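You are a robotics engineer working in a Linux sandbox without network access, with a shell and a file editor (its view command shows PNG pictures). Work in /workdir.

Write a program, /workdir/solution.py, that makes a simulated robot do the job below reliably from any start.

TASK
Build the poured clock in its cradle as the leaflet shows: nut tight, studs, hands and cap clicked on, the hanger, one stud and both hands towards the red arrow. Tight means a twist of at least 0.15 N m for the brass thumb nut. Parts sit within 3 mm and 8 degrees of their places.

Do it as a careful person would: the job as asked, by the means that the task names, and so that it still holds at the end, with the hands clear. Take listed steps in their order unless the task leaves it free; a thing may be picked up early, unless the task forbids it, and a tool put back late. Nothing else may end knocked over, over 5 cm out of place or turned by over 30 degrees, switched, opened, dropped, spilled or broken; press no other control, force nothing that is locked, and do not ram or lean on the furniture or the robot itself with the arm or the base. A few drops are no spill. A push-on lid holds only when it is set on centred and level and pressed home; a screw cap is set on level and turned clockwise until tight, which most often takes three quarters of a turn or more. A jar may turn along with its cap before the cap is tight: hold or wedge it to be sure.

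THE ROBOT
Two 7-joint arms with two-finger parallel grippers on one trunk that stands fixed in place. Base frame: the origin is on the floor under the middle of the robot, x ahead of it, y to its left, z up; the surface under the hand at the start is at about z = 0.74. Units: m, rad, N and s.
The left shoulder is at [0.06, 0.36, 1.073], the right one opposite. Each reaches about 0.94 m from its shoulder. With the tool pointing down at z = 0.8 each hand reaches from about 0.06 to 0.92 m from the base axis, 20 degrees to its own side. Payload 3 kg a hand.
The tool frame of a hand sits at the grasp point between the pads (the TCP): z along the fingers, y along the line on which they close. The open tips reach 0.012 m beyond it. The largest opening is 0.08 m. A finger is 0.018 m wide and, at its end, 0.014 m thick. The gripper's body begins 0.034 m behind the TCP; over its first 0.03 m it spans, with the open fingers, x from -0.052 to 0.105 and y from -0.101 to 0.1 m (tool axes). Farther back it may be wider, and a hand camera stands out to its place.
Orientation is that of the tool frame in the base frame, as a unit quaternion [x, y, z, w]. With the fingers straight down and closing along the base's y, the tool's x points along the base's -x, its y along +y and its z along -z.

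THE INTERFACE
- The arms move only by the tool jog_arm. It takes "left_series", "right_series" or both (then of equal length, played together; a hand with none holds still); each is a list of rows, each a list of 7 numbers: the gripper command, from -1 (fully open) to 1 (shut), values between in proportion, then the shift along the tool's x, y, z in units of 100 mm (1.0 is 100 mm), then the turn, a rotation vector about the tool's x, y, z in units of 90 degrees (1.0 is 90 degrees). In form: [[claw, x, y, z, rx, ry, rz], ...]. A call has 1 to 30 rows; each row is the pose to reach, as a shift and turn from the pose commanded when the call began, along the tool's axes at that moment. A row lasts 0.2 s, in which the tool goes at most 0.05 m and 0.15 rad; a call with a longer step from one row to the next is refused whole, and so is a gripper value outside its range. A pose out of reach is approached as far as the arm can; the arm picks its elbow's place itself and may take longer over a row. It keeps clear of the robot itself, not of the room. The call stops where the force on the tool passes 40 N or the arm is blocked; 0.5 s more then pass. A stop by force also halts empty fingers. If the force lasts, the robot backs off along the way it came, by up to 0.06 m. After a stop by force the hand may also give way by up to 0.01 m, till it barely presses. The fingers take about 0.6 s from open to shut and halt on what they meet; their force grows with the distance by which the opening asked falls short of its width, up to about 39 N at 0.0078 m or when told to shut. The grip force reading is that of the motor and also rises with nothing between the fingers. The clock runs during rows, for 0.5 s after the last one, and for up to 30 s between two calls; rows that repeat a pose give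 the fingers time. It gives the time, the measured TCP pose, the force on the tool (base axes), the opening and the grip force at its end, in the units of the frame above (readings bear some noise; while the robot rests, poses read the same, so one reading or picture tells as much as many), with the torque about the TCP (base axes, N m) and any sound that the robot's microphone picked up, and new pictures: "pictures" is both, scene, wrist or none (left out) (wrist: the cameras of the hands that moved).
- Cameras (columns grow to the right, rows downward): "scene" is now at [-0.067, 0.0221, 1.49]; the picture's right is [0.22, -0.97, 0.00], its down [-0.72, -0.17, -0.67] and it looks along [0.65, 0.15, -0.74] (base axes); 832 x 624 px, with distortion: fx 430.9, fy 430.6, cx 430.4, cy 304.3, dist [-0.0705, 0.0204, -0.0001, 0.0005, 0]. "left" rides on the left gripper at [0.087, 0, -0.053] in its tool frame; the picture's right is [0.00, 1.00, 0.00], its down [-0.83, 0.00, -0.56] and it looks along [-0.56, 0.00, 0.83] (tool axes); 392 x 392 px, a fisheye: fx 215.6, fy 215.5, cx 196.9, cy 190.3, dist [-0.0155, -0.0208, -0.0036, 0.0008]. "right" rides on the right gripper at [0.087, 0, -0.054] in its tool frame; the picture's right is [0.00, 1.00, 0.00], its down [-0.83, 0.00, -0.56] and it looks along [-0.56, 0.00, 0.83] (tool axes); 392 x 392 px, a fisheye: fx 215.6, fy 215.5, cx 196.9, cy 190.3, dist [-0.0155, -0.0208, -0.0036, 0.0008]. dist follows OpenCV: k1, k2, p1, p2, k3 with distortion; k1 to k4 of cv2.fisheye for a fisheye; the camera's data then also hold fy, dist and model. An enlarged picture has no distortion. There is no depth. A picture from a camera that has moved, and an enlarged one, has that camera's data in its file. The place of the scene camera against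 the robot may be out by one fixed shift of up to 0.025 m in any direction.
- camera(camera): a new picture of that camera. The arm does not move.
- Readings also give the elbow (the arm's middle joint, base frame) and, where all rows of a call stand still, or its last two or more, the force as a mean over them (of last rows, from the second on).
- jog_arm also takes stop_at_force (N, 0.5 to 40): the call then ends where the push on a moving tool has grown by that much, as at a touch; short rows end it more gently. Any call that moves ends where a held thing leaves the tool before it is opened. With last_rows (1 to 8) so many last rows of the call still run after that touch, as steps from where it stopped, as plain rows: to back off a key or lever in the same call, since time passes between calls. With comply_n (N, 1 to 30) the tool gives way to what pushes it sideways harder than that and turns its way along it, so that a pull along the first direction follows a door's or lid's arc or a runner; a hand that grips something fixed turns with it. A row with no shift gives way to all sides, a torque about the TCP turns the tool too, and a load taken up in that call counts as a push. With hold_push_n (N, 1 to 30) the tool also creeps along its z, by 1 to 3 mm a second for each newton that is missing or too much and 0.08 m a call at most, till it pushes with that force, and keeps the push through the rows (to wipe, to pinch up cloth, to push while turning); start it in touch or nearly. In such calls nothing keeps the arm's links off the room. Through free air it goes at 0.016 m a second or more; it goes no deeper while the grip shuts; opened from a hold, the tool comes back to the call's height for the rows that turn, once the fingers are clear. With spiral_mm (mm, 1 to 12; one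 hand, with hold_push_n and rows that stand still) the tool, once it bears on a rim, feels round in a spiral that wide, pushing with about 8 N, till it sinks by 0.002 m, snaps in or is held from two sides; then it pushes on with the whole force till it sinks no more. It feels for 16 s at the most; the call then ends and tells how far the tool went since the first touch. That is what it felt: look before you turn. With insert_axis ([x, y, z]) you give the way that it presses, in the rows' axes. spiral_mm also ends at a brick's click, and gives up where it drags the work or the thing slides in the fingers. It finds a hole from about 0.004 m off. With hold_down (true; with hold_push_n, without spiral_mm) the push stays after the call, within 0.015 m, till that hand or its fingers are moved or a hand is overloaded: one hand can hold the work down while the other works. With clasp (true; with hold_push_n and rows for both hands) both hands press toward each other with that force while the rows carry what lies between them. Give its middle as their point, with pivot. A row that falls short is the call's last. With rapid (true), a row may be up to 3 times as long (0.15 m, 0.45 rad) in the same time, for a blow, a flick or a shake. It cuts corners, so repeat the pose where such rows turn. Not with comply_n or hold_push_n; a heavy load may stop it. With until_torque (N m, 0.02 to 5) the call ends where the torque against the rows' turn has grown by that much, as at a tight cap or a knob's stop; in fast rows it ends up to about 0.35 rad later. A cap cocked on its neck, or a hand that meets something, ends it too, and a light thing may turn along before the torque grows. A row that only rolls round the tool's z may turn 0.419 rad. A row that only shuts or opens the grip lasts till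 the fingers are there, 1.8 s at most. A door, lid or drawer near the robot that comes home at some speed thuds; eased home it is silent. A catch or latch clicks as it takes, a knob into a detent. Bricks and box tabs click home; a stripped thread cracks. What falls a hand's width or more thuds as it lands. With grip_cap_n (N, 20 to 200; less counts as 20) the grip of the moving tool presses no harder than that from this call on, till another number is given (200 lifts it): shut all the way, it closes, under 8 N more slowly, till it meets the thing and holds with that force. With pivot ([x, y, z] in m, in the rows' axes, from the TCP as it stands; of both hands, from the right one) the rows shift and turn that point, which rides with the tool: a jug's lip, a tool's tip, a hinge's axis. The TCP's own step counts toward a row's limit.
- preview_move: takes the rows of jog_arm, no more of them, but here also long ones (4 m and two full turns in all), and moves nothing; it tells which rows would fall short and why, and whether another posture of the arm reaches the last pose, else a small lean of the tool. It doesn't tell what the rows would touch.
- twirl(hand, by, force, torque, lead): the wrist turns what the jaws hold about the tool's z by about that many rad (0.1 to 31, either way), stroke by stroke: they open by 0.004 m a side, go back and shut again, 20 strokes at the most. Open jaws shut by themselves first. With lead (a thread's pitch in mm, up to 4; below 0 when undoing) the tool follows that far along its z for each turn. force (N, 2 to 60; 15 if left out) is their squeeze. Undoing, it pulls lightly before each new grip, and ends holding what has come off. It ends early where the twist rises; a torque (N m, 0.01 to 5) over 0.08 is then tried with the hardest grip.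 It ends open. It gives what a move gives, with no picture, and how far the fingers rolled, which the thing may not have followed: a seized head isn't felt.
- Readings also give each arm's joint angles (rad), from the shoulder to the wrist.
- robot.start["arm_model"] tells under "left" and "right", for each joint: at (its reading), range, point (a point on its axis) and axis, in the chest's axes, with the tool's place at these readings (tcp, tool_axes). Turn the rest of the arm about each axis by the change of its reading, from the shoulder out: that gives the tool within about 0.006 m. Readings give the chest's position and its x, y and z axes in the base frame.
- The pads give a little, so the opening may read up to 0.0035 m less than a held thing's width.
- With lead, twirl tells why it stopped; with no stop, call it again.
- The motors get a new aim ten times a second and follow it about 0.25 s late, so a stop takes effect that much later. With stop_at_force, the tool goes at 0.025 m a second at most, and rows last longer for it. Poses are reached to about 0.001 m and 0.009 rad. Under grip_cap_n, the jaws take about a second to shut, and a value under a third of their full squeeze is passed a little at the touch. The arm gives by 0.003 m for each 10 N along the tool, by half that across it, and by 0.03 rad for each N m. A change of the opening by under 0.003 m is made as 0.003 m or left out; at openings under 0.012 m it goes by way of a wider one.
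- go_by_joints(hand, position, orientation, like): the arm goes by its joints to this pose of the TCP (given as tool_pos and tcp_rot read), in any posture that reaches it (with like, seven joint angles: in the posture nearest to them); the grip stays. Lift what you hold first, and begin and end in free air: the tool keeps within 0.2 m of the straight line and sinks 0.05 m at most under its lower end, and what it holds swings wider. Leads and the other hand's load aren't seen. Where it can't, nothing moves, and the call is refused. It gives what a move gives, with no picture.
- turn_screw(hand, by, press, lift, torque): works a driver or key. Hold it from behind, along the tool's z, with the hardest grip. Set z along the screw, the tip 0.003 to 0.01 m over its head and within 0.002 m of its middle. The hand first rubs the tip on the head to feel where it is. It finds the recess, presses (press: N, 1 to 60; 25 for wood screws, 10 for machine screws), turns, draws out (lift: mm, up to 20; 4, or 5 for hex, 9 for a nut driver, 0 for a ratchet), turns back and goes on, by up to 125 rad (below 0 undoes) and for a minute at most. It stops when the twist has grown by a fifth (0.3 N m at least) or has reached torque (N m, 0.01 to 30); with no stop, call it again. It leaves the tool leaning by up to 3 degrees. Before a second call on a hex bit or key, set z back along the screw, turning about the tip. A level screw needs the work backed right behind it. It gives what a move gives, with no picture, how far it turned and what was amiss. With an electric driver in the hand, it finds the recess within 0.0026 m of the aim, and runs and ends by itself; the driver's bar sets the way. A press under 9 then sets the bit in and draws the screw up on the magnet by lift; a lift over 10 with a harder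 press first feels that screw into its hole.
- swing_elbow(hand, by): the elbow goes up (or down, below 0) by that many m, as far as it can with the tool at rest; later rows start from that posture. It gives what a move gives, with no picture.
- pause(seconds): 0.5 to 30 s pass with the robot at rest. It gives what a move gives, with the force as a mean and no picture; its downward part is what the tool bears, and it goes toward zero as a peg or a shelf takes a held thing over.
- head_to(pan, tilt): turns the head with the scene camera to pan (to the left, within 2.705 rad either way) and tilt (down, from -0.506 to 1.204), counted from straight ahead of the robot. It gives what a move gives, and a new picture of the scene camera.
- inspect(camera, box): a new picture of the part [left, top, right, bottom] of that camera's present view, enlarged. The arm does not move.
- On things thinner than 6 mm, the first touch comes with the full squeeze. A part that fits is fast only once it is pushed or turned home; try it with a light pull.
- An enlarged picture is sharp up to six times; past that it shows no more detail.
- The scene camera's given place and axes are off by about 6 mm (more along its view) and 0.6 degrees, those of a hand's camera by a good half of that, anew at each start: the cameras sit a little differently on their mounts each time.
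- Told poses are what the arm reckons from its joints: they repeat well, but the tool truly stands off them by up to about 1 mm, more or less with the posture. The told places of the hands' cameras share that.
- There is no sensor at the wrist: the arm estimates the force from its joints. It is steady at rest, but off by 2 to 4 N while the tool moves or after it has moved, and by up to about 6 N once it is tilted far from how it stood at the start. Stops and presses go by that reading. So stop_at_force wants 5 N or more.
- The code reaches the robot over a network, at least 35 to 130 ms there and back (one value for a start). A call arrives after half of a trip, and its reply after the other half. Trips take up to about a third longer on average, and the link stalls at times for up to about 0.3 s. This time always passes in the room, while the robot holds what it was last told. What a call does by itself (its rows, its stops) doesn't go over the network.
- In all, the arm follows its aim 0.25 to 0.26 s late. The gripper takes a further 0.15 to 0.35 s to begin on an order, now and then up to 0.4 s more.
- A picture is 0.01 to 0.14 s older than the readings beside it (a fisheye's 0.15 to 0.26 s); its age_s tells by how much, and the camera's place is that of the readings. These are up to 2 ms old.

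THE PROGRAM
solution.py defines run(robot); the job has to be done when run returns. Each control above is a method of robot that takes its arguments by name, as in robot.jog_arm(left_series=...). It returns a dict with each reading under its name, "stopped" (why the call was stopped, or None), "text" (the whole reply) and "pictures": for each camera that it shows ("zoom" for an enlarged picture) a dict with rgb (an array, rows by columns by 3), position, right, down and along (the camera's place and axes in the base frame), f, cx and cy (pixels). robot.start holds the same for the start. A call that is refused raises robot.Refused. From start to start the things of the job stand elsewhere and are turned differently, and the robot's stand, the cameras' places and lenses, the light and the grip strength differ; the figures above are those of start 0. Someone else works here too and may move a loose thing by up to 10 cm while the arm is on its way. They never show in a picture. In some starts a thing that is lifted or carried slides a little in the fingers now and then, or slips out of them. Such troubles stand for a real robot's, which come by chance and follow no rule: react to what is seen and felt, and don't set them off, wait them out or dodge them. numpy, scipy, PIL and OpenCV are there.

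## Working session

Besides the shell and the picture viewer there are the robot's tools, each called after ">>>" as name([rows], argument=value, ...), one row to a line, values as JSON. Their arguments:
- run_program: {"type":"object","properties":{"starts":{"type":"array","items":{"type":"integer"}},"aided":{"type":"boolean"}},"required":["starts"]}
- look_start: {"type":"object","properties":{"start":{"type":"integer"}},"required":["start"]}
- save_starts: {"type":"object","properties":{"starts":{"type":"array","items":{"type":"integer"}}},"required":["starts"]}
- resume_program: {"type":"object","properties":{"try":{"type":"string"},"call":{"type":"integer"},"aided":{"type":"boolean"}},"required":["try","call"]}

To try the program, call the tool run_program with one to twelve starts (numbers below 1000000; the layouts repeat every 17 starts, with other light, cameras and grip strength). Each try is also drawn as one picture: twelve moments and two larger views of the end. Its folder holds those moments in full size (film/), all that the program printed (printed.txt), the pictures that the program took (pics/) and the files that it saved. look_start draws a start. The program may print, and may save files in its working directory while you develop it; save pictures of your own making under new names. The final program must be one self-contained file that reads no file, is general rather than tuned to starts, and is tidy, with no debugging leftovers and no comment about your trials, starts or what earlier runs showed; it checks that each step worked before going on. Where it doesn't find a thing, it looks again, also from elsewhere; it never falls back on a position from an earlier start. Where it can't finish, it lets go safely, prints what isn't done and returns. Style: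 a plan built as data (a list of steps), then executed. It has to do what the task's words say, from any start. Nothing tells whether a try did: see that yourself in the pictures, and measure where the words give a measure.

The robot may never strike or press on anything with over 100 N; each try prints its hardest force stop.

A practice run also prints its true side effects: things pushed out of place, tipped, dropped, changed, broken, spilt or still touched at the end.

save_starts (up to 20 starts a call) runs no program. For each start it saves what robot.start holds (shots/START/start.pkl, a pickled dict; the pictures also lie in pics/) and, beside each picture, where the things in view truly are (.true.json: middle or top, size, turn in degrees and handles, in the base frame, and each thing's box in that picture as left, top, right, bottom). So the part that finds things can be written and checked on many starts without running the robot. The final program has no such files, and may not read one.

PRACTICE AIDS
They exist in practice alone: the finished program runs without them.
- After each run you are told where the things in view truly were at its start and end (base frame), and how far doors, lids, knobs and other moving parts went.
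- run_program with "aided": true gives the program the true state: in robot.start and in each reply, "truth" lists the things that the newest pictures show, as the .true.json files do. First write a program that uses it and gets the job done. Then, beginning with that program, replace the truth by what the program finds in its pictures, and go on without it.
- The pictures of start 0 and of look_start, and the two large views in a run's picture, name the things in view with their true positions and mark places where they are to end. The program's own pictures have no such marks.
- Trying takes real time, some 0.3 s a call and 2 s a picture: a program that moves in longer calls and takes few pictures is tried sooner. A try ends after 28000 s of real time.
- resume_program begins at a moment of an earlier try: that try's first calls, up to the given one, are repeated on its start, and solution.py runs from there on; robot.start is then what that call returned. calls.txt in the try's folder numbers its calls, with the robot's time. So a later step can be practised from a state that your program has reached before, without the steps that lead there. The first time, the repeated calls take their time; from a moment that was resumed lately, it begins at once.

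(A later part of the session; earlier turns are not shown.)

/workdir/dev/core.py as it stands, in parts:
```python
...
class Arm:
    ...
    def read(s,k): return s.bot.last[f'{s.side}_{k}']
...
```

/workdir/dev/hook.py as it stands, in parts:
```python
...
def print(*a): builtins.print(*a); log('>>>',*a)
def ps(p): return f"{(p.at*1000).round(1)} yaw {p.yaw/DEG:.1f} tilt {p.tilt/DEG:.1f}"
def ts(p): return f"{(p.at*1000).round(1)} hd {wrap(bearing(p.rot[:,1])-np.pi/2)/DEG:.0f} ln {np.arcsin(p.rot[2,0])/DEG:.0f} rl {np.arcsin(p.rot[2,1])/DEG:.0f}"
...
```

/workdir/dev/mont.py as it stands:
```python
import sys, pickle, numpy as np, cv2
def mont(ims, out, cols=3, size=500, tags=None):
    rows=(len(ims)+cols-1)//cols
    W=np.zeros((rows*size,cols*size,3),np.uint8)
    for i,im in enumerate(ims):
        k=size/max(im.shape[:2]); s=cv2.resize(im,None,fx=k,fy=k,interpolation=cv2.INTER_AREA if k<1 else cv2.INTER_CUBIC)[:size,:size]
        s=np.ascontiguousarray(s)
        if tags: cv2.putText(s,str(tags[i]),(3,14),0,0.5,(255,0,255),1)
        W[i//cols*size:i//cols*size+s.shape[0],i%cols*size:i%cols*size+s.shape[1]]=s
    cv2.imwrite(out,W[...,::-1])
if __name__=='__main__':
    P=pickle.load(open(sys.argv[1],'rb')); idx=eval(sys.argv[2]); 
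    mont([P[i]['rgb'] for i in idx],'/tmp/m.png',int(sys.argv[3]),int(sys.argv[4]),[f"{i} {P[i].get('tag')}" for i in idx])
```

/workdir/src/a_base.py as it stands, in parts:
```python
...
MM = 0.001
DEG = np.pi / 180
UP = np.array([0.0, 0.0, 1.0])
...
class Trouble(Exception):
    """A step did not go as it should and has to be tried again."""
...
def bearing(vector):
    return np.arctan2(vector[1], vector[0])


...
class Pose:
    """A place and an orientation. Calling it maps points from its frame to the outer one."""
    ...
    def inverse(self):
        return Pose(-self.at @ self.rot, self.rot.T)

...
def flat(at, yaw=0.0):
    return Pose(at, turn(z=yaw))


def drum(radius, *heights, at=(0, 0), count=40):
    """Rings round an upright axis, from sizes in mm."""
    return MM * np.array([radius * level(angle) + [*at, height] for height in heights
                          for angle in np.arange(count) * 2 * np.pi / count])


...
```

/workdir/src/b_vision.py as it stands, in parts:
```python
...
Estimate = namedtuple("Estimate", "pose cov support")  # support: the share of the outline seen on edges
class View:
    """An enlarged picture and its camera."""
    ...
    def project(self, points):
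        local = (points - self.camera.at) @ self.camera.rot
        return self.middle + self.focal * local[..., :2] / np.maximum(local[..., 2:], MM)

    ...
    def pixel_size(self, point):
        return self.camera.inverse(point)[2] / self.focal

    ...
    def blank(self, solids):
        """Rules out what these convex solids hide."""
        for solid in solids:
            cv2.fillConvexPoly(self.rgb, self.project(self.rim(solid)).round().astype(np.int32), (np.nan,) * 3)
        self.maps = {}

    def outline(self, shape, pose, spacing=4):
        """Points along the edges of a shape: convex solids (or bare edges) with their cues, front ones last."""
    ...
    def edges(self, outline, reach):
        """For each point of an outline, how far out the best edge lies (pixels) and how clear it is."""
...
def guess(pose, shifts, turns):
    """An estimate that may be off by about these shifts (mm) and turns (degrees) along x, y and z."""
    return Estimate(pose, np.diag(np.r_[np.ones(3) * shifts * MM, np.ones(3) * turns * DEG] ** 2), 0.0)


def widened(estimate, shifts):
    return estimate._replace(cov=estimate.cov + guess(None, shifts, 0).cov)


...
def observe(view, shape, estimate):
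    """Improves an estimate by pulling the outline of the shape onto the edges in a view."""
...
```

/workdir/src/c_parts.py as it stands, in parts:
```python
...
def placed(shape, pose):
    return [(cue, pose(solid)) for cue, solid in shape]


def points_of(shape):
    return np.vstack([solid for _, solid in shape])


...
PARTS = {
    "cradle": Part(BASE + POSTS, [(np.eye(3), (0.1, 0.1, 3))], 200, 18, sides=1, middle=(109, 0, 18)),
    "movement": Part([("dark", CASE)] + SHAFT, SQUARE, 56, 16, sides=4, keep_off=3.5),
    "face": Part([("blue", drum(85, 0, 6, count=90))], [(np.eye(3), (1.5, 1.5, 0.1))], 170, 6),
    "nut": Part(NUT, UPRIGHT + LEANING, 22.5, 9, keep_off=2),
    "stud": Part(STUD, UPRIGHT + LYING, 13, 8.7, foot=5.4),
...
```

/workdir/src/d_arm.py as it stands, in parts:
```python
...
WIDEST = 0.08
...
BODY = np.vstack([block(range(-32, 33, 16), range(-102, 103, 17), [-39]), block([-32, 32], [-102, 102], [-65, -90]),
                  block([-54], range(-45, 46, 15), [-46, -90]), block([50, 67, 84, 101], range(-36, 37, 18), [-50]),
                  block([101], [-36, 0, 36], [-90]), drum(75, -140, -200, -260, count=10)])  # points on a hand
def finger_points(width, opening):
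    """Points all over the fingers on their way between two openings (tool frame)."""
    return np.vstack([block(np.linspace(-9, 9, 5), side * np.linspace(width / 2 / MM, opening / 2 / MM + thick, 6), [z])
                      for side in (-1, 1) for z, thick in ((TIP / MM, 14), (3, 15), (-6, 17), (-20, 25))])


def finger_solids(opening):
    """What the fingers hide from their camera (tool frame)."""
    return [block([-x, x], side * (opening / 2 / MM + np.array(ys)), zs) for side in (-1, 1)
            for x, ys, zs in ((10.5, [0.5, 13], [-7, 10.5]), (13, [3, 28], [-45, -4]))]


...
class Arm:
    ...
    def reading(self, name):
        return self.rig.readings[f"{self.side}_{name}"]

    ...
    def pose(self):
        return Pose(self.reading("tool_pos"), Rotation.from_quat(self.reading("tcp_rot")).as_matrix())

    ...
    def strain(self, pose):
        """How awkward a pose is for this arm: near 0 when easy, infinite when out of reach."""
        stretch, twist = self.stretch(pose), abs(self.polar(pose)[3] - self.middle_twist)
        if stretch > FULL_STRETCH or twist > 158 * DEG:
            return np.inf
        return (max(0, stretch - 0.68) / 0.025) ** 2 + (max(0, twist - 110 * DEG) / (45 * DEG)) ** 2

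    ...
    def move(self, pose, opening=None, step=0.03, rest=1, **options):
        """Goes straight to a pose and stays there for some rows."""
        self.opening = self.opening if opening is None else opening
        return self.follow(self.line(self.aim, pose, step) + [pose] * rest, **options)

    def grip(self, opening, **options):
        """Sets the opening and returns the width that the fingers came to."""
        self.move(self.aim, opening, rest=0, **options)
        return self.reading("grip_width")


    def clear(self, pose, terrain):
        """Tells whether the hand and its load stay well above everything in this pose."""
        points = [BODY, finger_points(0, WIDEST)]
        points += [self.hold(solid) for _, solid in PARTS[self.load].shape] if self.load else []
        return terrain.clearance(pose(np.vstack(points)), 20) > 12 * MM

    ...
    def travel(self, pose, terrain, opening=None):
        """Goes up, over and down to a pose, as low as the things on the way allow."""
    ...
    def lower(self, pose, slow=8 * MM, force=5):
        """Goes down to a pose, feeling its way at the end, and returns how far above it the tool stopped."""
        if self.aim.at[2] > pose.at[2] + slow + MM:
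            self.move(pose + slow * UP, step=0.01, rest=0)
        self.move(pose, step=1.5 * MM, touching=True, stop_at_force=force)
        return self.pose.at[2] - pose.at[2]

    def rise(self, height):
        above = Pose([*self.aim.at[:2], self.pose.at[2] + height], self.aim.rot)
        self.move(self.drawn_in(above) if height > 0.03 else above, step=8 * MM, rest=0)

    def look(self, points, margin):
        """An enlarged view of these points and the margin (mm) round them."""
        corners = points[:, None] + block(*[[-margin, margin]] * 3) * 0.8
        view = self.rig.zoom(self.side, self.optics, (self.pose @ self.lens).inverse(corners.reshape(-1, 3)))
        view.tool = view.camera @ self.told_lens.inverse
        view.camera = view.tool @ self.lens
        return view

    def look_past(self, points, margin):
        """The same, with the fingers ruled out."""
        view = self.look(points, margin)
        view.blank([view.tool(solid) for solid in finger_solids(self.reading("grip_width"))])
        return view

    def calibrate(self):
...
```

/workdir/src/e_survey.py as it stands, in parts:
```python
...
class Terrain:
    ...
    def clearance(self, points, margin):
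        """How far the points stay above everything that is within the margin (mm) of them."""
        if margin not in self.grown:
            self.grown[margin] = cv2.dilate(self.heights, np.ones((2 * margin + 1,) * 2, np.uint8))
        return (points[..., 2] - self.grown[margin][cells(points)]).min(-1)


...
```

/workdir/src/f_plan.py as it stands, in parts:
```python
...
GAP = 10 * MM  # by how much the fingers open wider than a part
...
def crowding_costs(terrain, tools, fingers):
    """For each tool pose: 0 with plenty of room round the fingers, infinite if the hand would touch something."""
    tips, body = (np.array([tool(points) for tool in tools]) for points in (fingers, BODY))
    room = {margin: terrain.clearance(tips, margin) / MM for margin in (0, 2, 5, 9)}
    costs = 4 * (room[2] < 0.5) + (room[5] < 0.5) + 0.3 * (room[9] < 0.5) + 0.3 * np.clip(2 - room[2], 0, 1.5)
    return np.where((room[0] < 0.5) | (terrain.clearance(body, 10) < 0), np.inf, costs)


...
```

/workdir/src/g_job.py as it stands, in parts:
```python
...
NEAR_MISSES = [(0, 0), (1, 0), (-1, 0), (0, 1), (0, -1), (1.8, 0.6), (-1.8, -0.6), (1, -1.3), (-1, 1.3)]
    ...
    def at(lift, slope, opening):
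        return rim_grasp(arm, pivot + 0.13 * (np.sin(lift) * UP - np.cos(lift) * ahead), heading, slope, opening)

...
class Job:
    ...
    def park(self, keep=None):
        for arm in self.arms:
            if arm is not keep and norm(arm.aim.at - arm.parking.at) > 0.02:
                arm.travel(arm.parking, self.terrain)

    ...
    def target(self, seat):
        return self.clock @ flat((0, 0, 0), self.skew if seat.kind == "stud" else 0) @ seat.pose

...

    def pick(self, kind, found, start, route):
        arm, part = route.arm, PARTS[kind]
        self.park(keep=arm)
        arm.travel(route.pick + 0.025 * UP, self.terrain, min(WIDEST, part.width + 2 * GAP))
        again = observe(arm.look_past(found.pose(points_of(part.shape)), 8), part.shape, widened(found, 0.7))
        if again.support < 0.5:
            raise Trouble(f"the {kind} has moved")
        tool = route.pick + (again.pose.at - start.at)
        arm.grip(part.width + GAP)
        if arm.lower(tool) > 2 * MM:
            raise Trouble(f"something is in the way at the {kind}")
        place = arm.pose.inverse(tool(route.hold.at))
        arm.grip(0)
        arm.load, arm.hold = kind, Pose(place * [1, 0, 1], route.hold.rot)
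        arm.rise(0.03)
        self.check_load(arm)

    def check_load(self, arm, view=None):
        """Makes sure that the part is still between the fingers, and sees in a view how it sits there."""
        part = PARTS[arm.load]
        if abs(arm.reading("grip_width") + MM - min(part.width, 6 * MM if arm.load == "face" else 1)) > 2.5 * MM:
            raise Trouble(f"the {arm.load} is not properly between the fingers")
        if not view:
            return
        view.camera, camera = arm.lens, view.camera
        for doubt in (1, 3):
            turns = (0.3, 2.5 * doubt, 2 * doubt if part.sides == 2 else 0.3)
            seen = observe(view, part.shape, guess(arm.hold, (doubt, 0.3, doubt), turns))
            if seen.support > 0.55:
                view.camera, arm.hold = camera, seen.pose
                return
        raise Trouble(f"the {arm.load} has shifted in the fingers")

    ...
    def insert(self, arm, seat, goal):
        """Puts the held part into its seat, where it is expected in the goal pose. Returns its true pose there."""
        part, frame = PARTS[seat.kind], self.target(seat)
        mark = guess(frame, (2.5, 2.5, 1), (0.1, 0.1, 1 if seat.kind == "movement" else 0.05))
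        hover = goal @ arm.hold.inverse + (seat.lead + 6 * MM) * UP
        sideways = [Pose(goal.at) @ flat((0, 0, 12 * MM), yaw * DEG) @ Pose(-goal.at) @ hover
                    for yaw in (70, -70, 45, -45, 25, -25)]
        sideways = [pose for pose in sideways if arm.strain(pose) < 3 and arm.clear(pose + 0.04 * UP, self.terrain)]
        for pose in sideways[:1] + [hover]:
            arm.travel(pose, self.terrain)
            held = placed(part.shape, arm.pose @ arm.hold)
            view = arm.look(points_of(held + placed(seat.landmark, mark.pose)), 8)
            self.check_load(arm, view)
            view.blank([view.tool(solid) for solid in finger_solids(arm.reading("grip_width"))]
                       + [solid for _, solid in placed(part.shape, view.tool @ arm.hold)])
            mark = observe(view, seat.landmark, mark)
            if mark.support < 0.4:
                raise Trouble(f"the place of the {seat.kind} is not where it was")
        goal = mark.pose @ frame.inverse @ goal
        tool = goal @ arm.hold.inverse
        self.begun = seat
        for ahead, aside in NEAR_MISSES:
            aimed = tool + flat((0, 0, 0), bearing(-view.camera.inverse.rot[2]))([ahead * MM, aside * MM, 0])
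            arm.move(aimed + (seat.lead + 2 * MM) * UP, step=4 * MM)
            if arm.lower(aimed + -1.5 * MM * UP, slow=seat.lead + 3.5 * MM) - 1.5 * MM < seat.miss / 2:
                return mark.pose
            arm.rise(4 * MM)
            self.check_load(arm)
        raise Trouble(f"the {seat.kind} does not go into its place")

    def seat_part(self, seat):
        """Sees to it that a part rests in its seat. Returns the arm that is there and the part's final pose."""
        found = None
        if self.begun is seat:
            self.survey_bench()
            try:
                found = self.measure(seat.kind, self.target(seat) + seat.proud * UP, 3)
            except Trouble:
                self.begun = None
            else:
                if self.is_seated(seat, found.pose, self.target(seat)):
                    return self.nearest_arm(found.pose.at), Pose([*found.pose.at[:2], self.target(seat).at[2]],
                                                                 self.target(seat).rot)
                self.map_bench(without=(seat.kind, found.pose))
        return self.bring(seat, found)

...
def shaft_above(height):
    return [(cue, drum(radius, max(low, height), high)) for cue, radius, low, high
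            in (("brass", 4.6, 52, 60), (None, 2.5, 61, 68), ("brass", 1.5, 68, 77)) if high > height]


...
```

View /tmp/m.png

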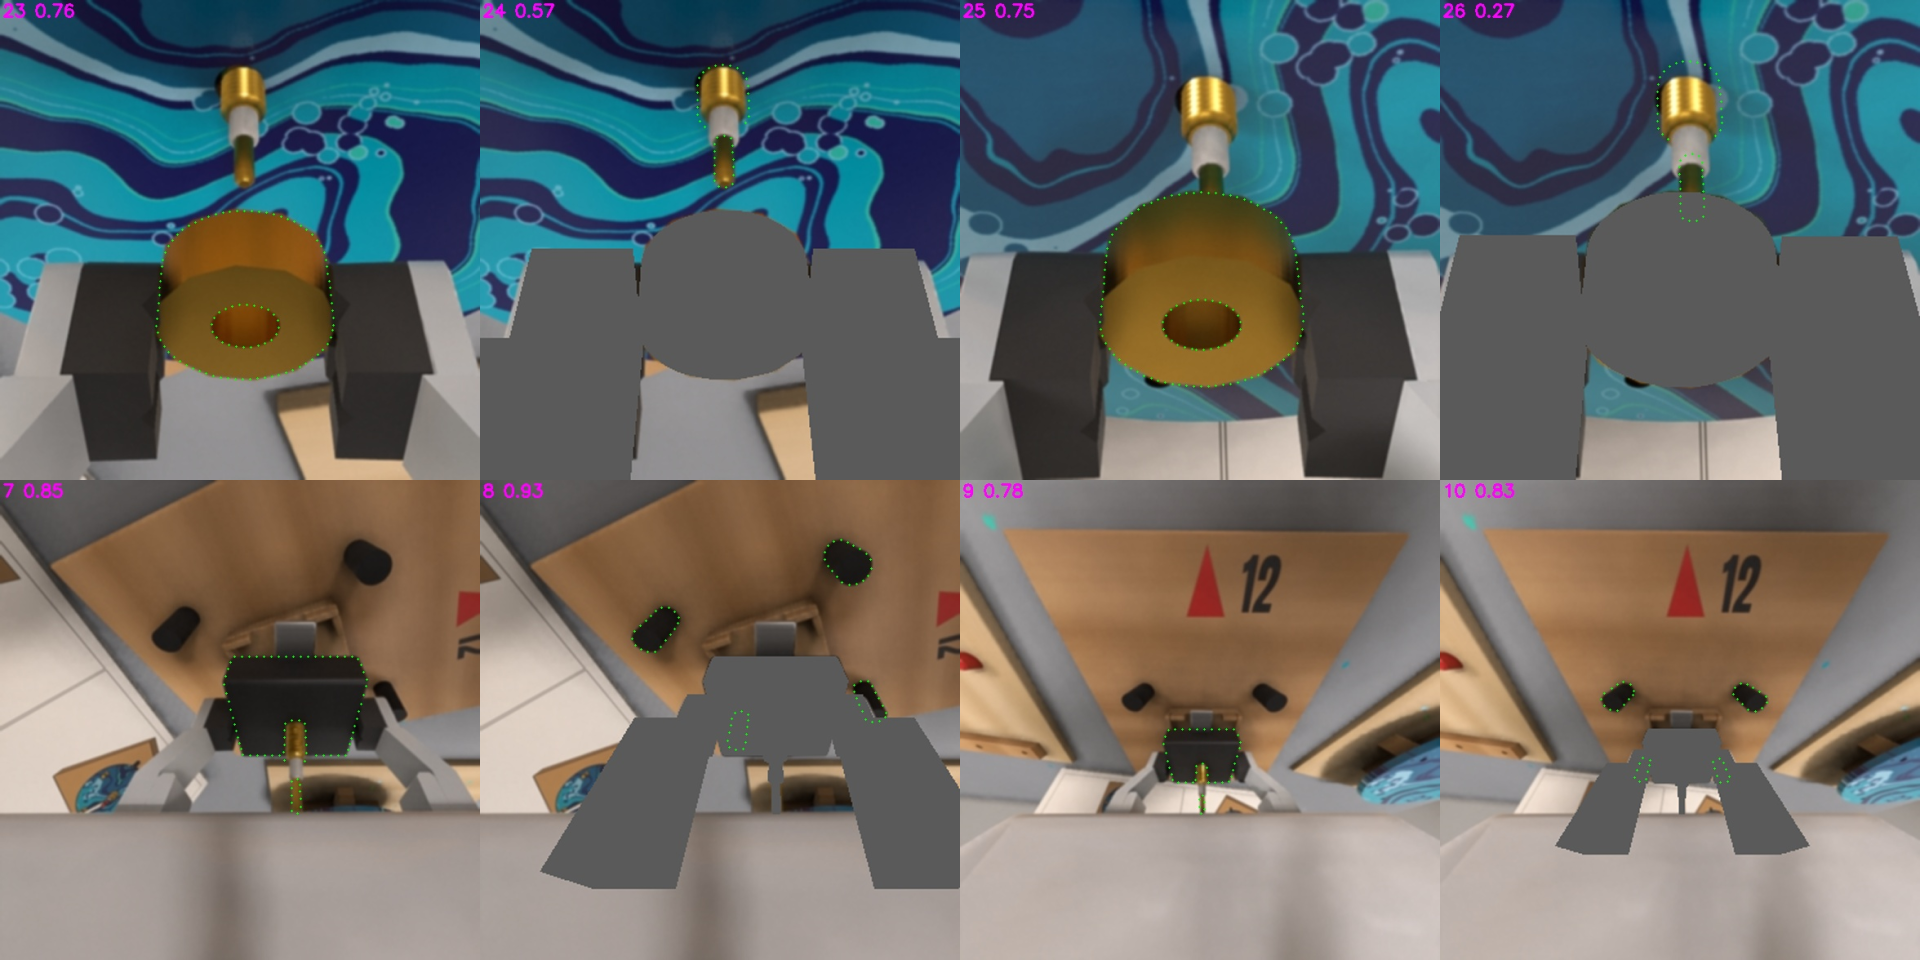

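```bash
cd /workdir; cat > dev/lib.py <<'E'
import sys,glob,pickle,os
sys.path.insert(0,'/workdir/dev')
exec(''.join(open(f).read() for f in sorted(glob.glob('/workdir/src/[a-z]_*.py'))))
np.set_printoptions(precision=2, suppress=True, linewidth=200)
from mont import mont
def rundir(s): return sorted(glob.glob('/workdir/runs/*'+s))[-1]
def load(run,i):
    vs,shape,gs=pickle.load(open(f'{rundir(run)}/obs/{i:03d}.pkl','rb')); views=[]
    for d in vs:
        v=View.__new__(View); v.camera=Pose(*d['cam']); v.focal=d['f']; v.middle=d['m']; v.maps={}
        v.rgb=d['rgb'].astype(np.float32); v.rgb[(d['rgb']==0).all(2)]=np.nan; views.append(v)
    return views,shape,[Estimate(Pose(a,r),c,0) for a,r,c in gs]
def ps(p): return f"{(p.at*1000).round(1)} yaw {p.yaw/DEG:.1f} tilt {p.tilt/DEG:.1f}"
def draw(view,shape,pose,tag='',margin=8,size=600,spacing=5):
    px=view.project(pose(points_of(shape))); m=margin*MM/view.pixel_size(pose.at)
    c=(px.min(0)+px.max(0))/2; h=np.ptp(px,axis=0).max()/2+m; k=size/(2*h)
    M=np.array([[k,0,size/2-k*c[0]],[0,k,size/2-k*c[1]]])
    im=cv2.warpAffine(np.nan_to_num(view.rgb,nan=90).clip(0,255).astype(np.uint8),M,(size,size),flags=cv2.INTER_CUBIC)
    for p in view.project(view.outline(shape,pose,spacing).points):
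        q=M@[*p,1]
        if abs(q).max()<3000: cv2.circle(im,tuple(q.round().astype(int).tolist()),1,(0,255,0),-1)
    cv2.putText(im,tag,(3,20),0,0.7,(255,0,255),2); return im
def tune(make,p0,cases,step=0.3,rounds=3):
    """cases: list of (views,guess). coordinate search on mean squared edge offsets"""
    def score(p):
        sh=make(*p); t=0
        for views,g in cases:
            e=g
            for v in views: e=observe(v,sh,e)
            for v in views:
                o=v.outline(sh,e.pose,2); off,cl,vis=v.edges(o,5); t+=(cl/(1+(off/1.0)**2)).sum()/(vis.sum()+5)
        return t/sum(len(c[0]) for c in cases)
    p=list(p0); best=score(p)
    for r in range(rounds):
        for i in range(len(p)):
            for sg in (1,-1):
                while True:
                    q=list(p); q[i]+=sg*step; s=score(q)
                    if s<=best: break
                    p,best=q,s
        step/=2
    return np.round(p,2),best
E
cat > /tmp/t.py <<'E'
exec(open('/workdir/dev/lib.py').read())
cases=[]
for a,b in((24,26),(31,33)):
    (v1,),sh,(g,)=load('027_start4',a); (v2,),_,_=load('027_start4',b); cases.append(([v1,v2],g))
def make(rb,hb,rs,hs,rp,hp): return [("brass",drum(rb,0,hb)),("white",drum(rs,hb,hs)),("brass",np.vstack([drum(rp,hs,hp-0.8),drum(rp-0.6,hp)]))]
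p,s=tune(make,[4,9,2.6,15.5,1.5,25],cases); print(p,s)
ims=[]
for views,g in cases:
    e=g
    for v in views: e=observe(v,make(*p),e); print(ps(e.pose),e.support)
    ims+=[draw(v,make(*p),e.pose,margin=4,size=480) for v in views]
mont(ims,'/tmp/m.png',4,480)
E
python3 /tmp/t.py
```

```text
[ 3.92  9.15  2.6  15.5   1.35 25.22] 0.43435884941229946
[707.7  38.3 792.2] yaw -166.4 tilt 0.0 0.7416988328783231
[708.6  39.9 791.8] yaw -166.4 tilt 0.0 0.665391250319604
[707.7  38.5 792.2] yaw -166.4 tilt 0.0 0.7496968321318142
[708.1  39.7 791.1] yaw -166.4 tilt 0.0 0.4337889247674477
```

View /tmp/m.png

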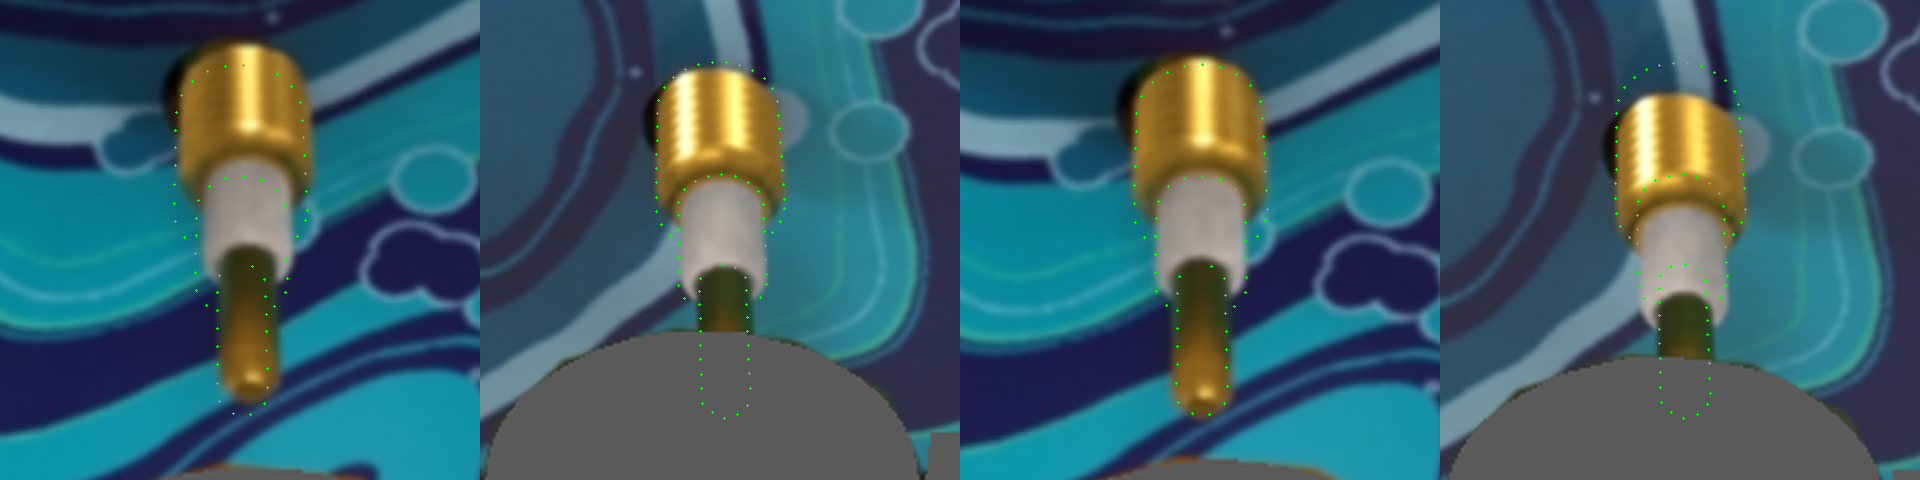

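```bash
cd /workdir; python3 - <<'E'
import re
p='src/g_job.py'; s=open(p).read()
old=s[s.index("    def pick(self, kind, found, start, route):"):s.index("    def check_load(")]
new='''    def sight(self, arm, hover, shape, estimate, opening=None):
        """Locates a thing under a tool pose, first with the hand turned aside, and ends in that pose.

        A camera tells best what is to its left and right, so the thing's height is left open in each view.
        """
        pivot = Pose(estimate.pose.at)
        turned = [pivot @ flat(12 * MM * UP, yaw * DEG) @ pivot.inverse @ hover for yaw in (80, -80, 55, -55, 30, -30)]
        crowding = crowding_costs(self.terrain, turned, finger_points(0, opening or arm.reading("grip_width")))
        for pose in [pose for pose, cost in zip(turned, crowding) if cost + arm.strain(pose) < 3][:1] + [hover]:
            arm.travel(pose, self.terrain, opening)
            held = placed(PARTS[arm.load].shape, arm.pose @ arm.hold) if arm.load else []
            view = arm.look(points_of(held + placed(shape, estimate.pose)), 8)
            if arm.load:
                self.check_load(arm, view)
            view.blank([view.tool(solid) for solid in arm.hidden()])
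            estimate = observe(view, shape, widened(estimate, (0.1, 0.1, 0.8)))
            if estimate.support < 0.4:
                return None
        return estimate.pose

    def pick(self, kind, found, start, route):
        arm, part = route.arm, PARTS[kind]
        self.park(keep=arm)
        seen = self.sight(arm, route.pick + 0.025 * UP, part.shape, widened(found, 1.5), min(WIDEST, part.width + 2 * GAP))
        if not seen:
            raise Trouble(f"the {kind} has moved")
        tool = route.pick + (seen.at - start.at)
        arm.grip(part.width + GAP)
        if arm.lower(tool) > 2 * MM:
            raise Trouble(f"something is in the way at the {kind}")
        arm.grip(0)
        place = arm.pose.inverse(tool(route.hold.at))
        arm.load, arm.hold = kind, Pose(place * [1, 0, 1], route.hold.rot)
        arm.rise(0.03)
        self.check_load(arm)

'''
s=s.replace(old,new)
old=s[s.index("        part, frame = PARTS[seat.kind], self.target(seat)\n        mark = guess"):s.index("    def seat_part(")]
new='''        frame = self.target(seat)
        first = guess(frame, (2.5, 2.5, 0.5), (0.1, 0.1, 1 if seat.kind == "movement" else 0.05))
        mark = self.sight(arm, goal @ arm.hold.inverse + (seat.lead + 6 * MM) * UP, seat.landmark, first)
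        if not mark:
            raise Trouble(f"the place of the {seat.kind} is not where it was")
        mark.at[2] = frame.at[2]
        tool = mark @ frame.inverse @ goal @ arm.hold.inverse
        self.begun = seat
        for ahead, aside in NEAR_MISSES:
            aimed = tool + flat((0, 0, 0), bearing(tool.rot[:, 1]) - 90 * DEG)([ahead * MM, aside * MM, 0])
            arm.move(aimed + (seat.lead + 2 * MM) * UP, step=4 * MM)
            if arm.lower(aimed + -1.5 * MM * UP, slow=seat.lead + 3.5 * MM) - 1.5 * MM < seat.miss / 2:
                return mark
            arm.rise(4 * MM)
            self.check_load(arm)
        raise Trouble(f"the {seat.kind} does not go into its place")

'''
s=s.replace(old,new)
s=s.replace('''        for doubt in (1, 3):
            turns = (0.3, 2.5 * doubt, 2 * doubt if part.sides == 2 else 0.3)
            seen = observe(view, part.shape, guess(arm.hold, (doubt, 0.3, doubt), turns))''','''        for across, doubt in ((0.1, 1), (2, 3)):
            turns = (0.3, 2.5 * doubt, 2 * doubt if part.sides == 2 else 0.3)
            seen = observe(view, part.shape, guess(arm.hold, (across, 0.3, doubt), turns))''')
s=s.replace('(("brass", 4.6, 52, 60), (None, 2.5, 61, 68), ("brass", 1.5, 68, 77))','(("brass", 3.95, 52, 60.7), (None, 2.6, 61, 67.5), ("brass", 1.4, 67.5, 76.8))')
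open(p,'w').write(s)
p='src/d_arm.py'; s=open(p).read()
s=s.replace('''    def look_past(self, points, margin):
        """The same, with the fingers ruled out."""
        view = self.look(points, margin)
        view.blank([view.tool(solid) for solid in finger_solids(self.reading("grip_width"))])
        return view
''','''    def carried(self):
        return [self.hold(solid) for _, solid in PARTS[self.load].shape] if self.load else []

    def hidden(self):
        return finger_solids(self.reading("grip_width")) + self.carried()

    def look_past(self, points, margin):
        """The same, with the fingers ruled out."""
        view = self.look(points, margin)
        view.blank([view.tool(solid) for solid in self.hidden()])
        return view
''')
s=s.replace('''        points = [BODY, finger_points(0, WIDEST)]
        points += [self.hold(solid) for _, solid in PARTS[self.load].shape] if self.load else []
        return terrain.clearance(pose(np.vstack(points)), 20) > 12 * MM''','''        return terrain.clearance(pose(np.vstack([BODY, finger_points(0, WIDEST), *self.carried()])), 20) > 12 * MM''')
s=s.replace('''        return self.reading("grip_width")


    def clear''','''        return self.reading("grip_width")

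    def clear''')
open(p,'w').write(s)
E
dev/mk 99 2 027_start4 3; sed -n 75,82p runs/027_start4/calls.txt | cut -c1-150
```

```text
=== step 3 at call 78 real 142s: nut tight, a stud hole to the arrow
75 135.8 s jog_arm
76 135.8 s inspect
77 137.8 s jog_arm
78 137.8 s inspect
79 144.6 s jog_arm
80 145.9 s jog_arm
81 145.9 s inspect
82 146.0 s inspect
```

>>> resume_program(try="027_start4", call=78, aided=true)

```text
start 4: the program ran to its end; ended at 671 s after 122 calls; force stops 0; side effects: none; picture: runs/028_start4/film.png
truly, at the start (base frame, m): clock cradle middle [0.694, 0.036, 0.763], turned 104.0 degrees; black clock movement middle [0.513, 0.298, 0.773], turned 48.0 degrees; poured clock face middle [0.676, 0.331, 0.782], turned -97.0 degrees; brass thumb nut middle [0.397, -0.166, 0.744], turned -25.0 degrees; brass hour stud middle [0.739, -0.278, 0.756], turned 111.0 degrees; brass hour stud middle [0.671, -0.357, 0.756], turned -138.0 degrees; brass hour stud middle [0.824, -0.305, 0.756], turned 127.0 degrees; brass hour stud middle [0.711, -0.239, 0.756], turned 102.0 degrees; short yellow hand middle [0.64, -0.185, 0.759], turned -90.0 degrees; long white hand middle [0.649, -0.245, 0.759], turned -90.0 degrees; red centre cap middle [0.686, -0.169, 0.753], turned -86.0 degrees; clock face board middle [0.627, 0.337, 0.759], turned -97.0 degrees; clock leaflet middle [0.947, 0.043, 0.873], turned -90.0 degrees; clock hand board middle [0.678, -0.25, 0.749], turned -90.0 degrees
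truly, at the end (base frame, m): clock cradle middle [0.694, 0.037, 0.763], turned 104.0 degrees; black clock movement middle [0.442, -0.004, 0.764], turned 118.0 degrees; poured clock face middle [0.45, 0.0, 0.759], turned -64.0 degrees; brass thumb nut middle [0.45, 0.001, 0.766], turned 44.0 degrees; brass hour stud middle [0.739, -0.278, 0.756], turned 111.0 degrees; brass hour stud middle [0.671, -0.357, 0.756], turned -138.0 degrees; brass hour stud middle [0.824, -0.305, 0.756], turned 127.0 degrees; brass hour stud middle [0.711, -0.239, 0.756], turned 102.0 degrees; short yellow hand middle [0.64, -0.185, 0.759], turned -90.0 degrees; long white hand middle [0.649, -0.245, 0.759], turned -90.0 degrees; red centre cap middle [0.686, -0.169, 0.753], turned -86.0 degrees; clock face board middle [0.627, 0.337, 0.759], turned -97.0 degrees
nut tight, a stud hole to the arrow: the nut does not come tight
nut tight, a stud hole to the arrow: the place of the nut is not where it was
Not done: nut tight, a stud hole to the arrow; stud clicked in at 12 o'clock; stud clicked in at 3 o'clock; stud clicked in at 6 o'clock; stud clicked in at 9 o'clock; yellow hand clicked on, to the arrow; white hand clicked on, to the arrow; cap clicked on
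```

```bash
cd /workdir; cat runs/028_start4/log.txt | cut -c1-230 | sed -n 8,140p; sed -n 79,200p runs/028_start4/calls.txt | grep twirl | head -30
```

```text
   route 0.1s left cost 0.55 mid [ 0.  0. 10.] pick [ 396.4 -167.3  754.5] hd -60 ln 0 rl -0 place [709.3  38.5 811.6] hd -1 ln 0 rl 0
87 163s travel<park r [ 346.8 -492.1 1002.6] hd -13 ln -0 rl 0 F[ 1.  2. -2.] w79.9  
88 164s travel<park r [ 339.2 -500.7 1009.9] hd -15 ln 0 rl 0 F[ 1.  1. -2.] w79.9  
89 164s travel<sight l [ 340.4  500.  1010.7] hd 15 ln 0 rl -0 F[1. 2. 1.] w78.7  
90 172s travel<sight l [512.7  97.  874.7] hd 18 ln -0 rl 0 F[-0.  0. -1.] w42.7  
91 175s travel<sight l [ 396.1 -167.5  790.5] hd 20 ln 0 rl 0 F[ 0. -0.  0.] w42.7  
   obs2 sight<pick s0.86 [ 396.2 -165.7  740. ] yaw 0.0 tilt 0.0 d[-0.2  1.6  0.1] || nut[397, -166, 744]y65t0 yellow[640, -185, 759]y0t0
93 179s travel<sight l [ 396.7 -166.7  779.3] hd -60 ln 0 rl 0 F[-1.  1.  1.] w42.7  
   obs3 sight<pick s0.65 [ 397.9 -165.7  741.4] yaw 0.0 tilt 0.2 d[ 1.7 -0.1  1.3] || nut[397, -166, 744]y65t0 yellow[640, -185, 759]y0t0
95 180s grip<pick l [ 396.7 -166.7  779.3] hd -60 ln 0 rl 0 F[-1.  1.  1.] w32.6  
96 181s lower<pick l [ 397.8 -166.5  764.2] hd -60 ln 0 rl -0 F[ 0.  1. -0.] w32.6  
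97 183s lower<pick l [ 398.  -166.1  755.8] hd -60 ln 0 rl -0 F[-1.  1.  0.] w32.6  
98 184s grip<pick l [ 398.  -166.1  755.9] hd -60 ln 0 rl -0 F[-1.  1.  0.] w21.4  
99 186s rise<pick l [ 397.6 -165.4  785.7] hd -60 ln 0 rl -0 F[0. 1. 0.] w21.4  
100 190s travel<sight l [709.6  38.2 850. ] hd 79 ln -0 rl -0 F[-2.  1. -1.] w21.4  
   obs4 check_load<sight s0.79 [ 0.4  0.3 16.4] yaw -180.0 tilt 179.8 d[0.  0.3 1.9]
   obs5 sight<insert s0.73 [707.7  37.9 792.1] yaw -166.4 tilt 0.0 d[-1.6 -0.6  0.2] || face[710, 39, 789]y-8t0 movement[701, 37, 794]y-166t0
102 194s travel<sight l [710.2  38.5 837.5] hd -1 ln -0 rl 0 F[ 1.  1. -1.] w21.4  
   obs6 check_load<sight s0.77 [ 0.3  0.4 16.4] yaw -180.0 tilt 179.0 d[-0.1  0.   0. ]
   obs7 sight<insert s0.64 [708.3  40.  792.4] yaw -166.4 tilt 0.1 d[0.6 2.1 0.3] || face[710, 39, 789]y-8t0 movement[701, 37, 794]y-166t0
104 195s insert<bring l [708.   39.6 835.2] hd -1 ln 1 rl -0 F[0. 0. 0.] w21.4  
105 199s lower<insert l [708.5  39.8 812.5] hd -1 ln 1 rl -0 F[1. 2. 3.] w21.4 stopped in row 17 (left hand): the force on the tool changed 
106 218s screw<fit_nut l [709.   39.7 812.1] hd 178 ln -1 rl -0 F[-1.  2. -0.] w34.6   rolled 6.301 M[-0.09, -0.13, -0.04]
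107 246s screw<fit_nut l [708.7  40.5 812.2] hd 176 ln -1 rl -0 F[-2. -0.  0.] w34.6   rolled 6.301 M[0.01, -0.21, -0.13]
108 275s screw<fit_nut l [709.   39.8 811.7] hd 175 ln -1 rl -1 F[-0.  0. -1.] w34.6   rolled 6.301 M[0.04, -0.12, 0.03]
109 303s screw<fit_nut l [708.7  39.4 811.4] hd 174 ln -1 rl -1 F[ 1.  0. -2.] w34.6   rolled 6.301 M[0.02, 0.02, -0.03]
110 305s let_go<screw l [708.7  39.4 811.4] hd 174 ln -1 rl -1 F[ 1.  0. -1.] w44.6  
111 306s rise<let_go l [708.4  40.1 840.8] hd 174 ln -1 rl -1 F[-0. -0. -2.] w44.6  
112 307s travel<examine l [708.1  40.  869.9] hd 174 ln -0 rl -1 F[-2.  0. -1.] w44.6  
113 311s travel<examine l [733.7   7.1 899.6] hd -89 ln 0 rl -1 F[-0.  0. -1.] w79.6  
114 313s travel<examine l [749.8 -15.4 918.6] hd -26 ln -0 rl -0 F[-0.  1.  0.] w79.6  
116 315s travel<examine l [722.3  66.  888.7] hd -26 ln -0 rl -0 F[-1.  1.  0.] w79.6  
   obs8 read_skew<_ s0.95 [710.6  39.5 785.8] yaw -166.4 tilt 0.1 d[ 1.4  1.1 -0.1] || face[709, 40, 789]y-13t0 nut[709, 40, 798]y131t0
   skew -26.5 (clock yaw -166.4)
118 316s travel<align_face l [722.4  65.9 888.6] hd -26 ln -0 rl -0 F[-1.  1.  0.] w79.6  
119 319s travel<align_face l [710.7  39.2 828.7] hd -42 ln 0 rl -0 F[0. 1. 0.] w69.7  
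120 320s lower<align_face l [710.9  39.5 808.5] hd -41 ln 0 rl -0 F[-1. -0. -2.] w69.7  
121 321s lower<align_face l [710.6  39.6 803.7] hd -41 ln 0 rl -0 F[0. 1. 2.] w69.7 stopped in row 5 (left hand): the force on the tool changed  
122 325s align_face<fit_nut l [710.6  39.3 803.6] hd -11 ln 0 rl -0 F[-0.  1.  3.] w69.7  
123 326s rise<align_face l [710.2  40.1 833.2] hd -11 ln 0 rl 0 F[ 0.  0. -1.] w69.7  
124 327s travel<examine l [710.2  40.1 870.6] hd -11 ln 0 rl -0 F[-2.  1. -0.] w69.7  
125 329s travel<examine l [750.5 -15.2 918.4] hd -26 ln 0 rl -0 F[-1.  1. -0.] w79.6  
127 331s travel<examine l [723.   64.8 888.2] hd -26 ln 0 rl -0 F[ 1. -0. -0.] w79.6  
   obs10 read_skew<_ s0.94 [709.9  39.  785.5] yaw -166.4 tilt 0.1 d[ 0.7  0.5 -0.3] || face[709, 39, 789]y5t0 nut[709, 40, 798]y131t0
   skew -9.0 (clock yaw -166.4)
129 332s travel<align_face l [723.   64.7 888.2] hd -26 ln 0 rl -0 F[ 1. -0. -0.] w79.6  
130 334s travel<align_face l [709.8  39.2 829. ] hd -31 ln -0 rl 0 F[0. 1. 0.] w69.7  
131 335s lower<align_face l [710.4  39.2 807.6] hd -31 ln -0 rl 0 F[ 0. -1. -1.] w69.7  
132 336s lower<align_face l [710.3  39.2 803.6] hd -31 ln -0 rl 0 F[1. 2. 0.] w69.7 stopped in row 5 (left hand): the force on the tool changed  
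133 338s align_face<fit_nut l [710.4  38.7 803.5] hd -21 ln -0 rl -0 F[-2.  1.  3.] w69.7  
134 339s rise<align_face l [709.8  38.5 833.2] hd -21 ln -0 rl -0 F[-2.  0. -1.] w69.7  
135 340s travel<examine l [709.7  38.6 869.7] hd -21 ln -0 rl -0 F[-1.  0. -1.] w69.7  
136 342s travel<examine l [750.  -14.2 918.9] hd -26 ln -0 rl -0 F[1. 1. 0.] w79.6  
138 344s travel<examine l [722.8  65.7 888.6] hd -26 ln -0 rl -0 F[-0.  1.  0.] w79.6  
   obs12 read_skew<_ s0.95 [710.1  38.5 785.8] yaw -166.4 tilt 0.1 d[ 0.9  0.  -0.1] || face[709, 39, 789]y11t0 nut[709, 39, 798]y132t0
   skew -3.0 (clock yaw -166.4)
140 345s travel<align_face l [722.8  65.7 888.5] hd -26 ln -0 rl -0 F[-0.  1.  0.] w79.6  
141 347s travel<align_face l [710.2  38.2 829.2] hd -28 ln -0 rl 0 F[1. 1. 1.] w69.7  
142 348s lower<align_face l [710.4  38.6 808.1] hd -28 ln -0 rl 0 F[-2.  0.  1.] w69.7  
143 350s lower<align_face l [710.6  37.9 803.7] hd -28 ln -0 rl 0 F[-2.  2.  4.] w69.7  
144 351s align_face<fit_nut l [710.7  37.5 803.7] hd -25 ln 0 rl 0 F[1. 2. 2.] w69.7  
145 352s rise<align_face l [710.5  37.8 833.4] hd -25 ln 0 rl 0 F[-0.  2. -1.] w69.7  
146 353s travel<examine l [710.1  38.4 870.1] hd -25 ln 0 rl 0 F[-2.  0. -1.] w69.7  
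147 355s travel<examine l [749.6 -15.5 918.6] hd -26 ln 0 rl 0 F[-2.  1. -1.] w79.6  
149 357s travel<examine l [722.1  65.5 888.5] hd -26 ln 0 rl 0 F[ 0. -0.  1.] w79.6  
   obs14 read_skew<_ s0.95 [710.1  38.  785.7] yaw -166.4 tilt 0.0 d[ 0.9 -0.5 -0.2] || face[709, 38, 789]y13t0 nut[709, 39, 798]y132t0
   skew -0.5 (clock yaw -166.4)
151 359s travel<examine l [750.  -14.9 877.5] hd -26 ln -0 rl 0 F[-0.  1.  0.] w79.6  
153 361s travel<examine l [722.3  65.4 846.7] hd -26 ln 0 rl 0 F[-1.  2. -0.] w79.6  
   obs16 identify<measure s0.66 [709.9  38.6 792.8] yaw -166.4 tilt 0.3 d[ 0.7  0.2 -1.7] || face[709, 38, 789]y13t0 nut[709, 39, 798]y132t0
155 362s travel<screw l [722.7  65.6 869.9] hd -26 ln 0 rl 0 F[-1.  1. -1.] w79.6  
156 365s travel<screw l [710.1  39.1 832.2] hd -26 ln 0 rl 0 F[-1.  1.  1.] w32.0  
157 366s lower<screw l [710.2  38.8 815.8] hd -26 ln -0 rl 0 F[-0.  1.  0.] w32.0  
158 368s lower<screw l [710.1  38.2 808.3] hd -26 ln 0 rl 0 F[ 1.  1. -0.] w32.0  
159 388s screw<fit_nut l [709.   40.5 808. ] hd 152 ln 0 rl -0 F[0. 0. 0.] w34.6   rolled 6.301 M[-0.01, 0.01, -0.16]
160 415s screw<fit_nut l [708.   40.6 808.4] hd 151 ln 0 rl -0 F[-1.  2.  1.] w34.6   rolled 6.301 M[-0.21, -0.23, -0.11]
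161 447s screw<fit_nut l [708.1  40.2 808.9] hd 151 ln 0 rl -0 F[-0.  1. -2.] w34.0   rolled 6.301 M[-0.1, -0.15, 0.01]
162 476s screw<fit_nut l [708.4  40.1 809.2] hd 150 ln -0 rl -1 F[0. 1. 0.] w34.9   rolled 6.301 M[-0.09, -0.06, -0.08]
163 508s screw<fit_nut l [708.4  40.2 809.6] hd 149 ln 0 rl -1 F[-2.  0. -2.] w34.9   rolled 6.301 M[0.0, -0.3, -0.06]
164 538s screw<fit_nut l [708.5  40.1 810.2] hd 149 ln 0 rl -1 F[-1. -0. -0.] w34.9   rolled 6.301 M[0.02, -0.12, -0.05]
165 569s screw<fit_nut l [709.1  39.7 810.8] hd 147 ln 1 rl -1 F[ 1. -0.  0.] w34.9   rolled 6.301 M[0.09, -0.04, -0.03]
166 598s screw<fit_nut l [709.1  40.7 811. ] hd 146 ln 1 rl -1 F[-1.  0. -2.] w34.9   rolled 6.301 M[0.05, -0.02, -0.12]
167 600s let_go<screw l [709.   40.7 811. ] hd 146 ln 1 rl -1 F[-1.  0. -2.] w44.8  
168 601s rise<let_go l [709.   40.  840.7] hd 146 ln 1 rl -1 F[-0.  2. -1.] w44.8  
>>> nut tight, a stud hole to the arrow: the nut does not come tight
169 605s travel<park l [601.7 329.4 932.9] hd -113 ln 1 rl 0 F[ 1. -1. -1.] w44.8  
170 609s travel<park l [ 338.3  497.9 1012.5] hd 15 ln -0 rl 0 F[-2.  1. -1.] w44.8  
   survey fac:[714 40] stu:[667 -358],[819 -306],[698 38],[735 -280],[708 -240] yel:[622 -187] whi:[624 -247] cap:[618 15],[684 -171]
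173 611s travel<examine l [ 338.5  497.9 1012.4] hd 15 ln -0 rl 0 F[-2.  1. -1.] w44.8  
174 618s travel<examine l [753.5 134.  894.6] hd 23 ln -0 rl 0 F[-0.  2. -0.] w79.9  
175 619s travel<examine l [777.5  36.8 878.4] hd 24 ln 0 rl 0 F[-1.  1. -1.] w79.9  
177 621s travel<examine l [697.4  65.9 849.7] hd 24 ln -0 rl -0 F[-1. -1.  0.] w79.9  
   obs18 identify<measure s0.65 [707.1  41.  791.4] yaw -166.4 tilt 0.2 d[-2.2  2.5 -5.7] || face[708, 40, 789]y12t0 nut[708, 41, 796]y120t0
   route 0.2s right cost 1.97 mid [ 0.  0. 10.] pick [707.   41.  805.9] hd 29 ln -0 rl 0 place [709.3  38.5 811.6] hd -1 ln 0 rl 0
179 628s travel<park l [370.  491.9 999.9] hd 16 ln -0 rl -0 F[ 0. -0.  0.] w79.9  
180 630s travel<park l [ 339.1  499.2 1010.2] hd 15 ln -0 rl -0 F[2. 1. 2.] w79.9  
181 630s travel<sight r [ 339.2 -500.4 1009.9] hd -15 ln 0 rl 0 F[ 1. -0. -1.] w79.9  
182 637s travel<sight r [ 696.6 -106.7  872.1] hd 87 ln -0 rl -0 F[ 0. -1.  0.] w41.9  
183 640s travel<sight r [707.9  40.6 843.6] hd 109 ln -0 rl -0 F[ 0.  0. -0.] w41.9  
   obs20 sight<pick s0.65 [708.4  38.9 792.3] yaw -166.4 tilt 0.2 d[ 1.3 -2.1  0.9] || face[708, 40, 789]y12t0 nut[708, 41, 796]y120t0
185 643s travel<sight r [707.1  40.9 830.5] hd 29 ln -0 rl 0 F[ 0.  1. -0.] w41.9  
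   obs21 sight<pick s0.64 [707.4  40.4 790.9] yaw -166.4 tilt 0.5 d[-1.   1.5 -1.4] || face[708, 40, 789]y12t0 nut[708, 41, 796]y120t0
187 644s grip<pick r [707.1  40.9 830.5] hd 29 ln -0 rl 0 F[ 0.  1. -0.] w32.0  
188 645s lower<pick r [706.9  40.5 813.6] hd 29 ln -0 rl 0 F[ 1.  1. -0.] w32.0  
189 647s lower<pick r [707.9  40.7 805.4] hd 29 ln -0 rl 0 F[0. 1. 2.] w32.0  
190 648s grip<pick r [707.9  40.8 805.4] hd 29 ln -0 rl 0 F[0. 1. 2.] w22.0  
191 650s rise<pick r [707.4  40.3 834.9] hd 29 ln -0 rl 0 F[-0. -0. -4.] w22.0  
192 652s travel<sight r [709.4  38.9 849.3] hd 78 ln -0 rl -0 F[ 2. -0. -2.] w22.0  
   obs22 check_load<sight s0.68 [ 0.7  0.2 13.2] yaw -180.0 tilt 179.6 d[ 0.   0.2 -1.4]
   obs23 sight<insert s0.00 [709.3  38.5 791.9] yaw -166.4 tilt 0.0 d[0. 0. 0.] || cradle[694, 37, 763]y-166t0 face[710, 39, 833]y62t0
>>> nut tight, a stud hole to the arrow: the place of the nut is not where it was
>>> Not done: nut tight, a stud hole to the arrow; stud clicked in at 12 o'clock; stud clicked in at 3 o'clock; stud clicked in at 6 o'clock; stud clicked in at 9 o'clock; yellow hand clicked on, to the arrow; white hand clicked o
194 654s rise<recover r [709.1  39.1 879.1] hd 78 ln -0 rl -0 F[ 0.  0. -3.] w22.0  
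195 657s travel<recover r [450.5   0.2 779.5] hd 43 ln 0 rl 0 F[ 1. -0. -1.] w22.0  
196 659s lower<recover r [450.5   0.8 775.6] hd 43 ln -0 rl -0 F[ 0.  0. -1.] w22.0 stopped in row 6 (right hand): the force on the tool changed 
197 661s let_go<recover r [450.5   0.8 775.6] hd 43 ln -0 rl -0 F[ 0. -0.  0.] w31.9  
198 662s rise<let_go r [450.3   0.6 805.5] hd 43 ln -0 rl -0 F[ 0. -0. -2.] w31.9  
199 669s travel<park r [ 396.4 -448.8  975.3] hd -5 ln -0 rl -0 F[ 1.  1. -1.] w31.9  
200 671s travel<park r [ 337.9 -499.7 1009.4] hd -15 ln 0 rl -0 F[ 1. -0. -1.] w31.9  
=== end at call 200 real 675s
106 217.9 s twirl
107 246.3 s twirl
108 274.8 s twirl
109 303.2 s twirl
159 387.6 s twirl
160 415.4 s twirl
161 446.6 s twirl
162 476.2 s twirl
163 508.1 s twirl
164 538.3 s twirl
165 569.0 s twirl
166 598.1 s twirl
```

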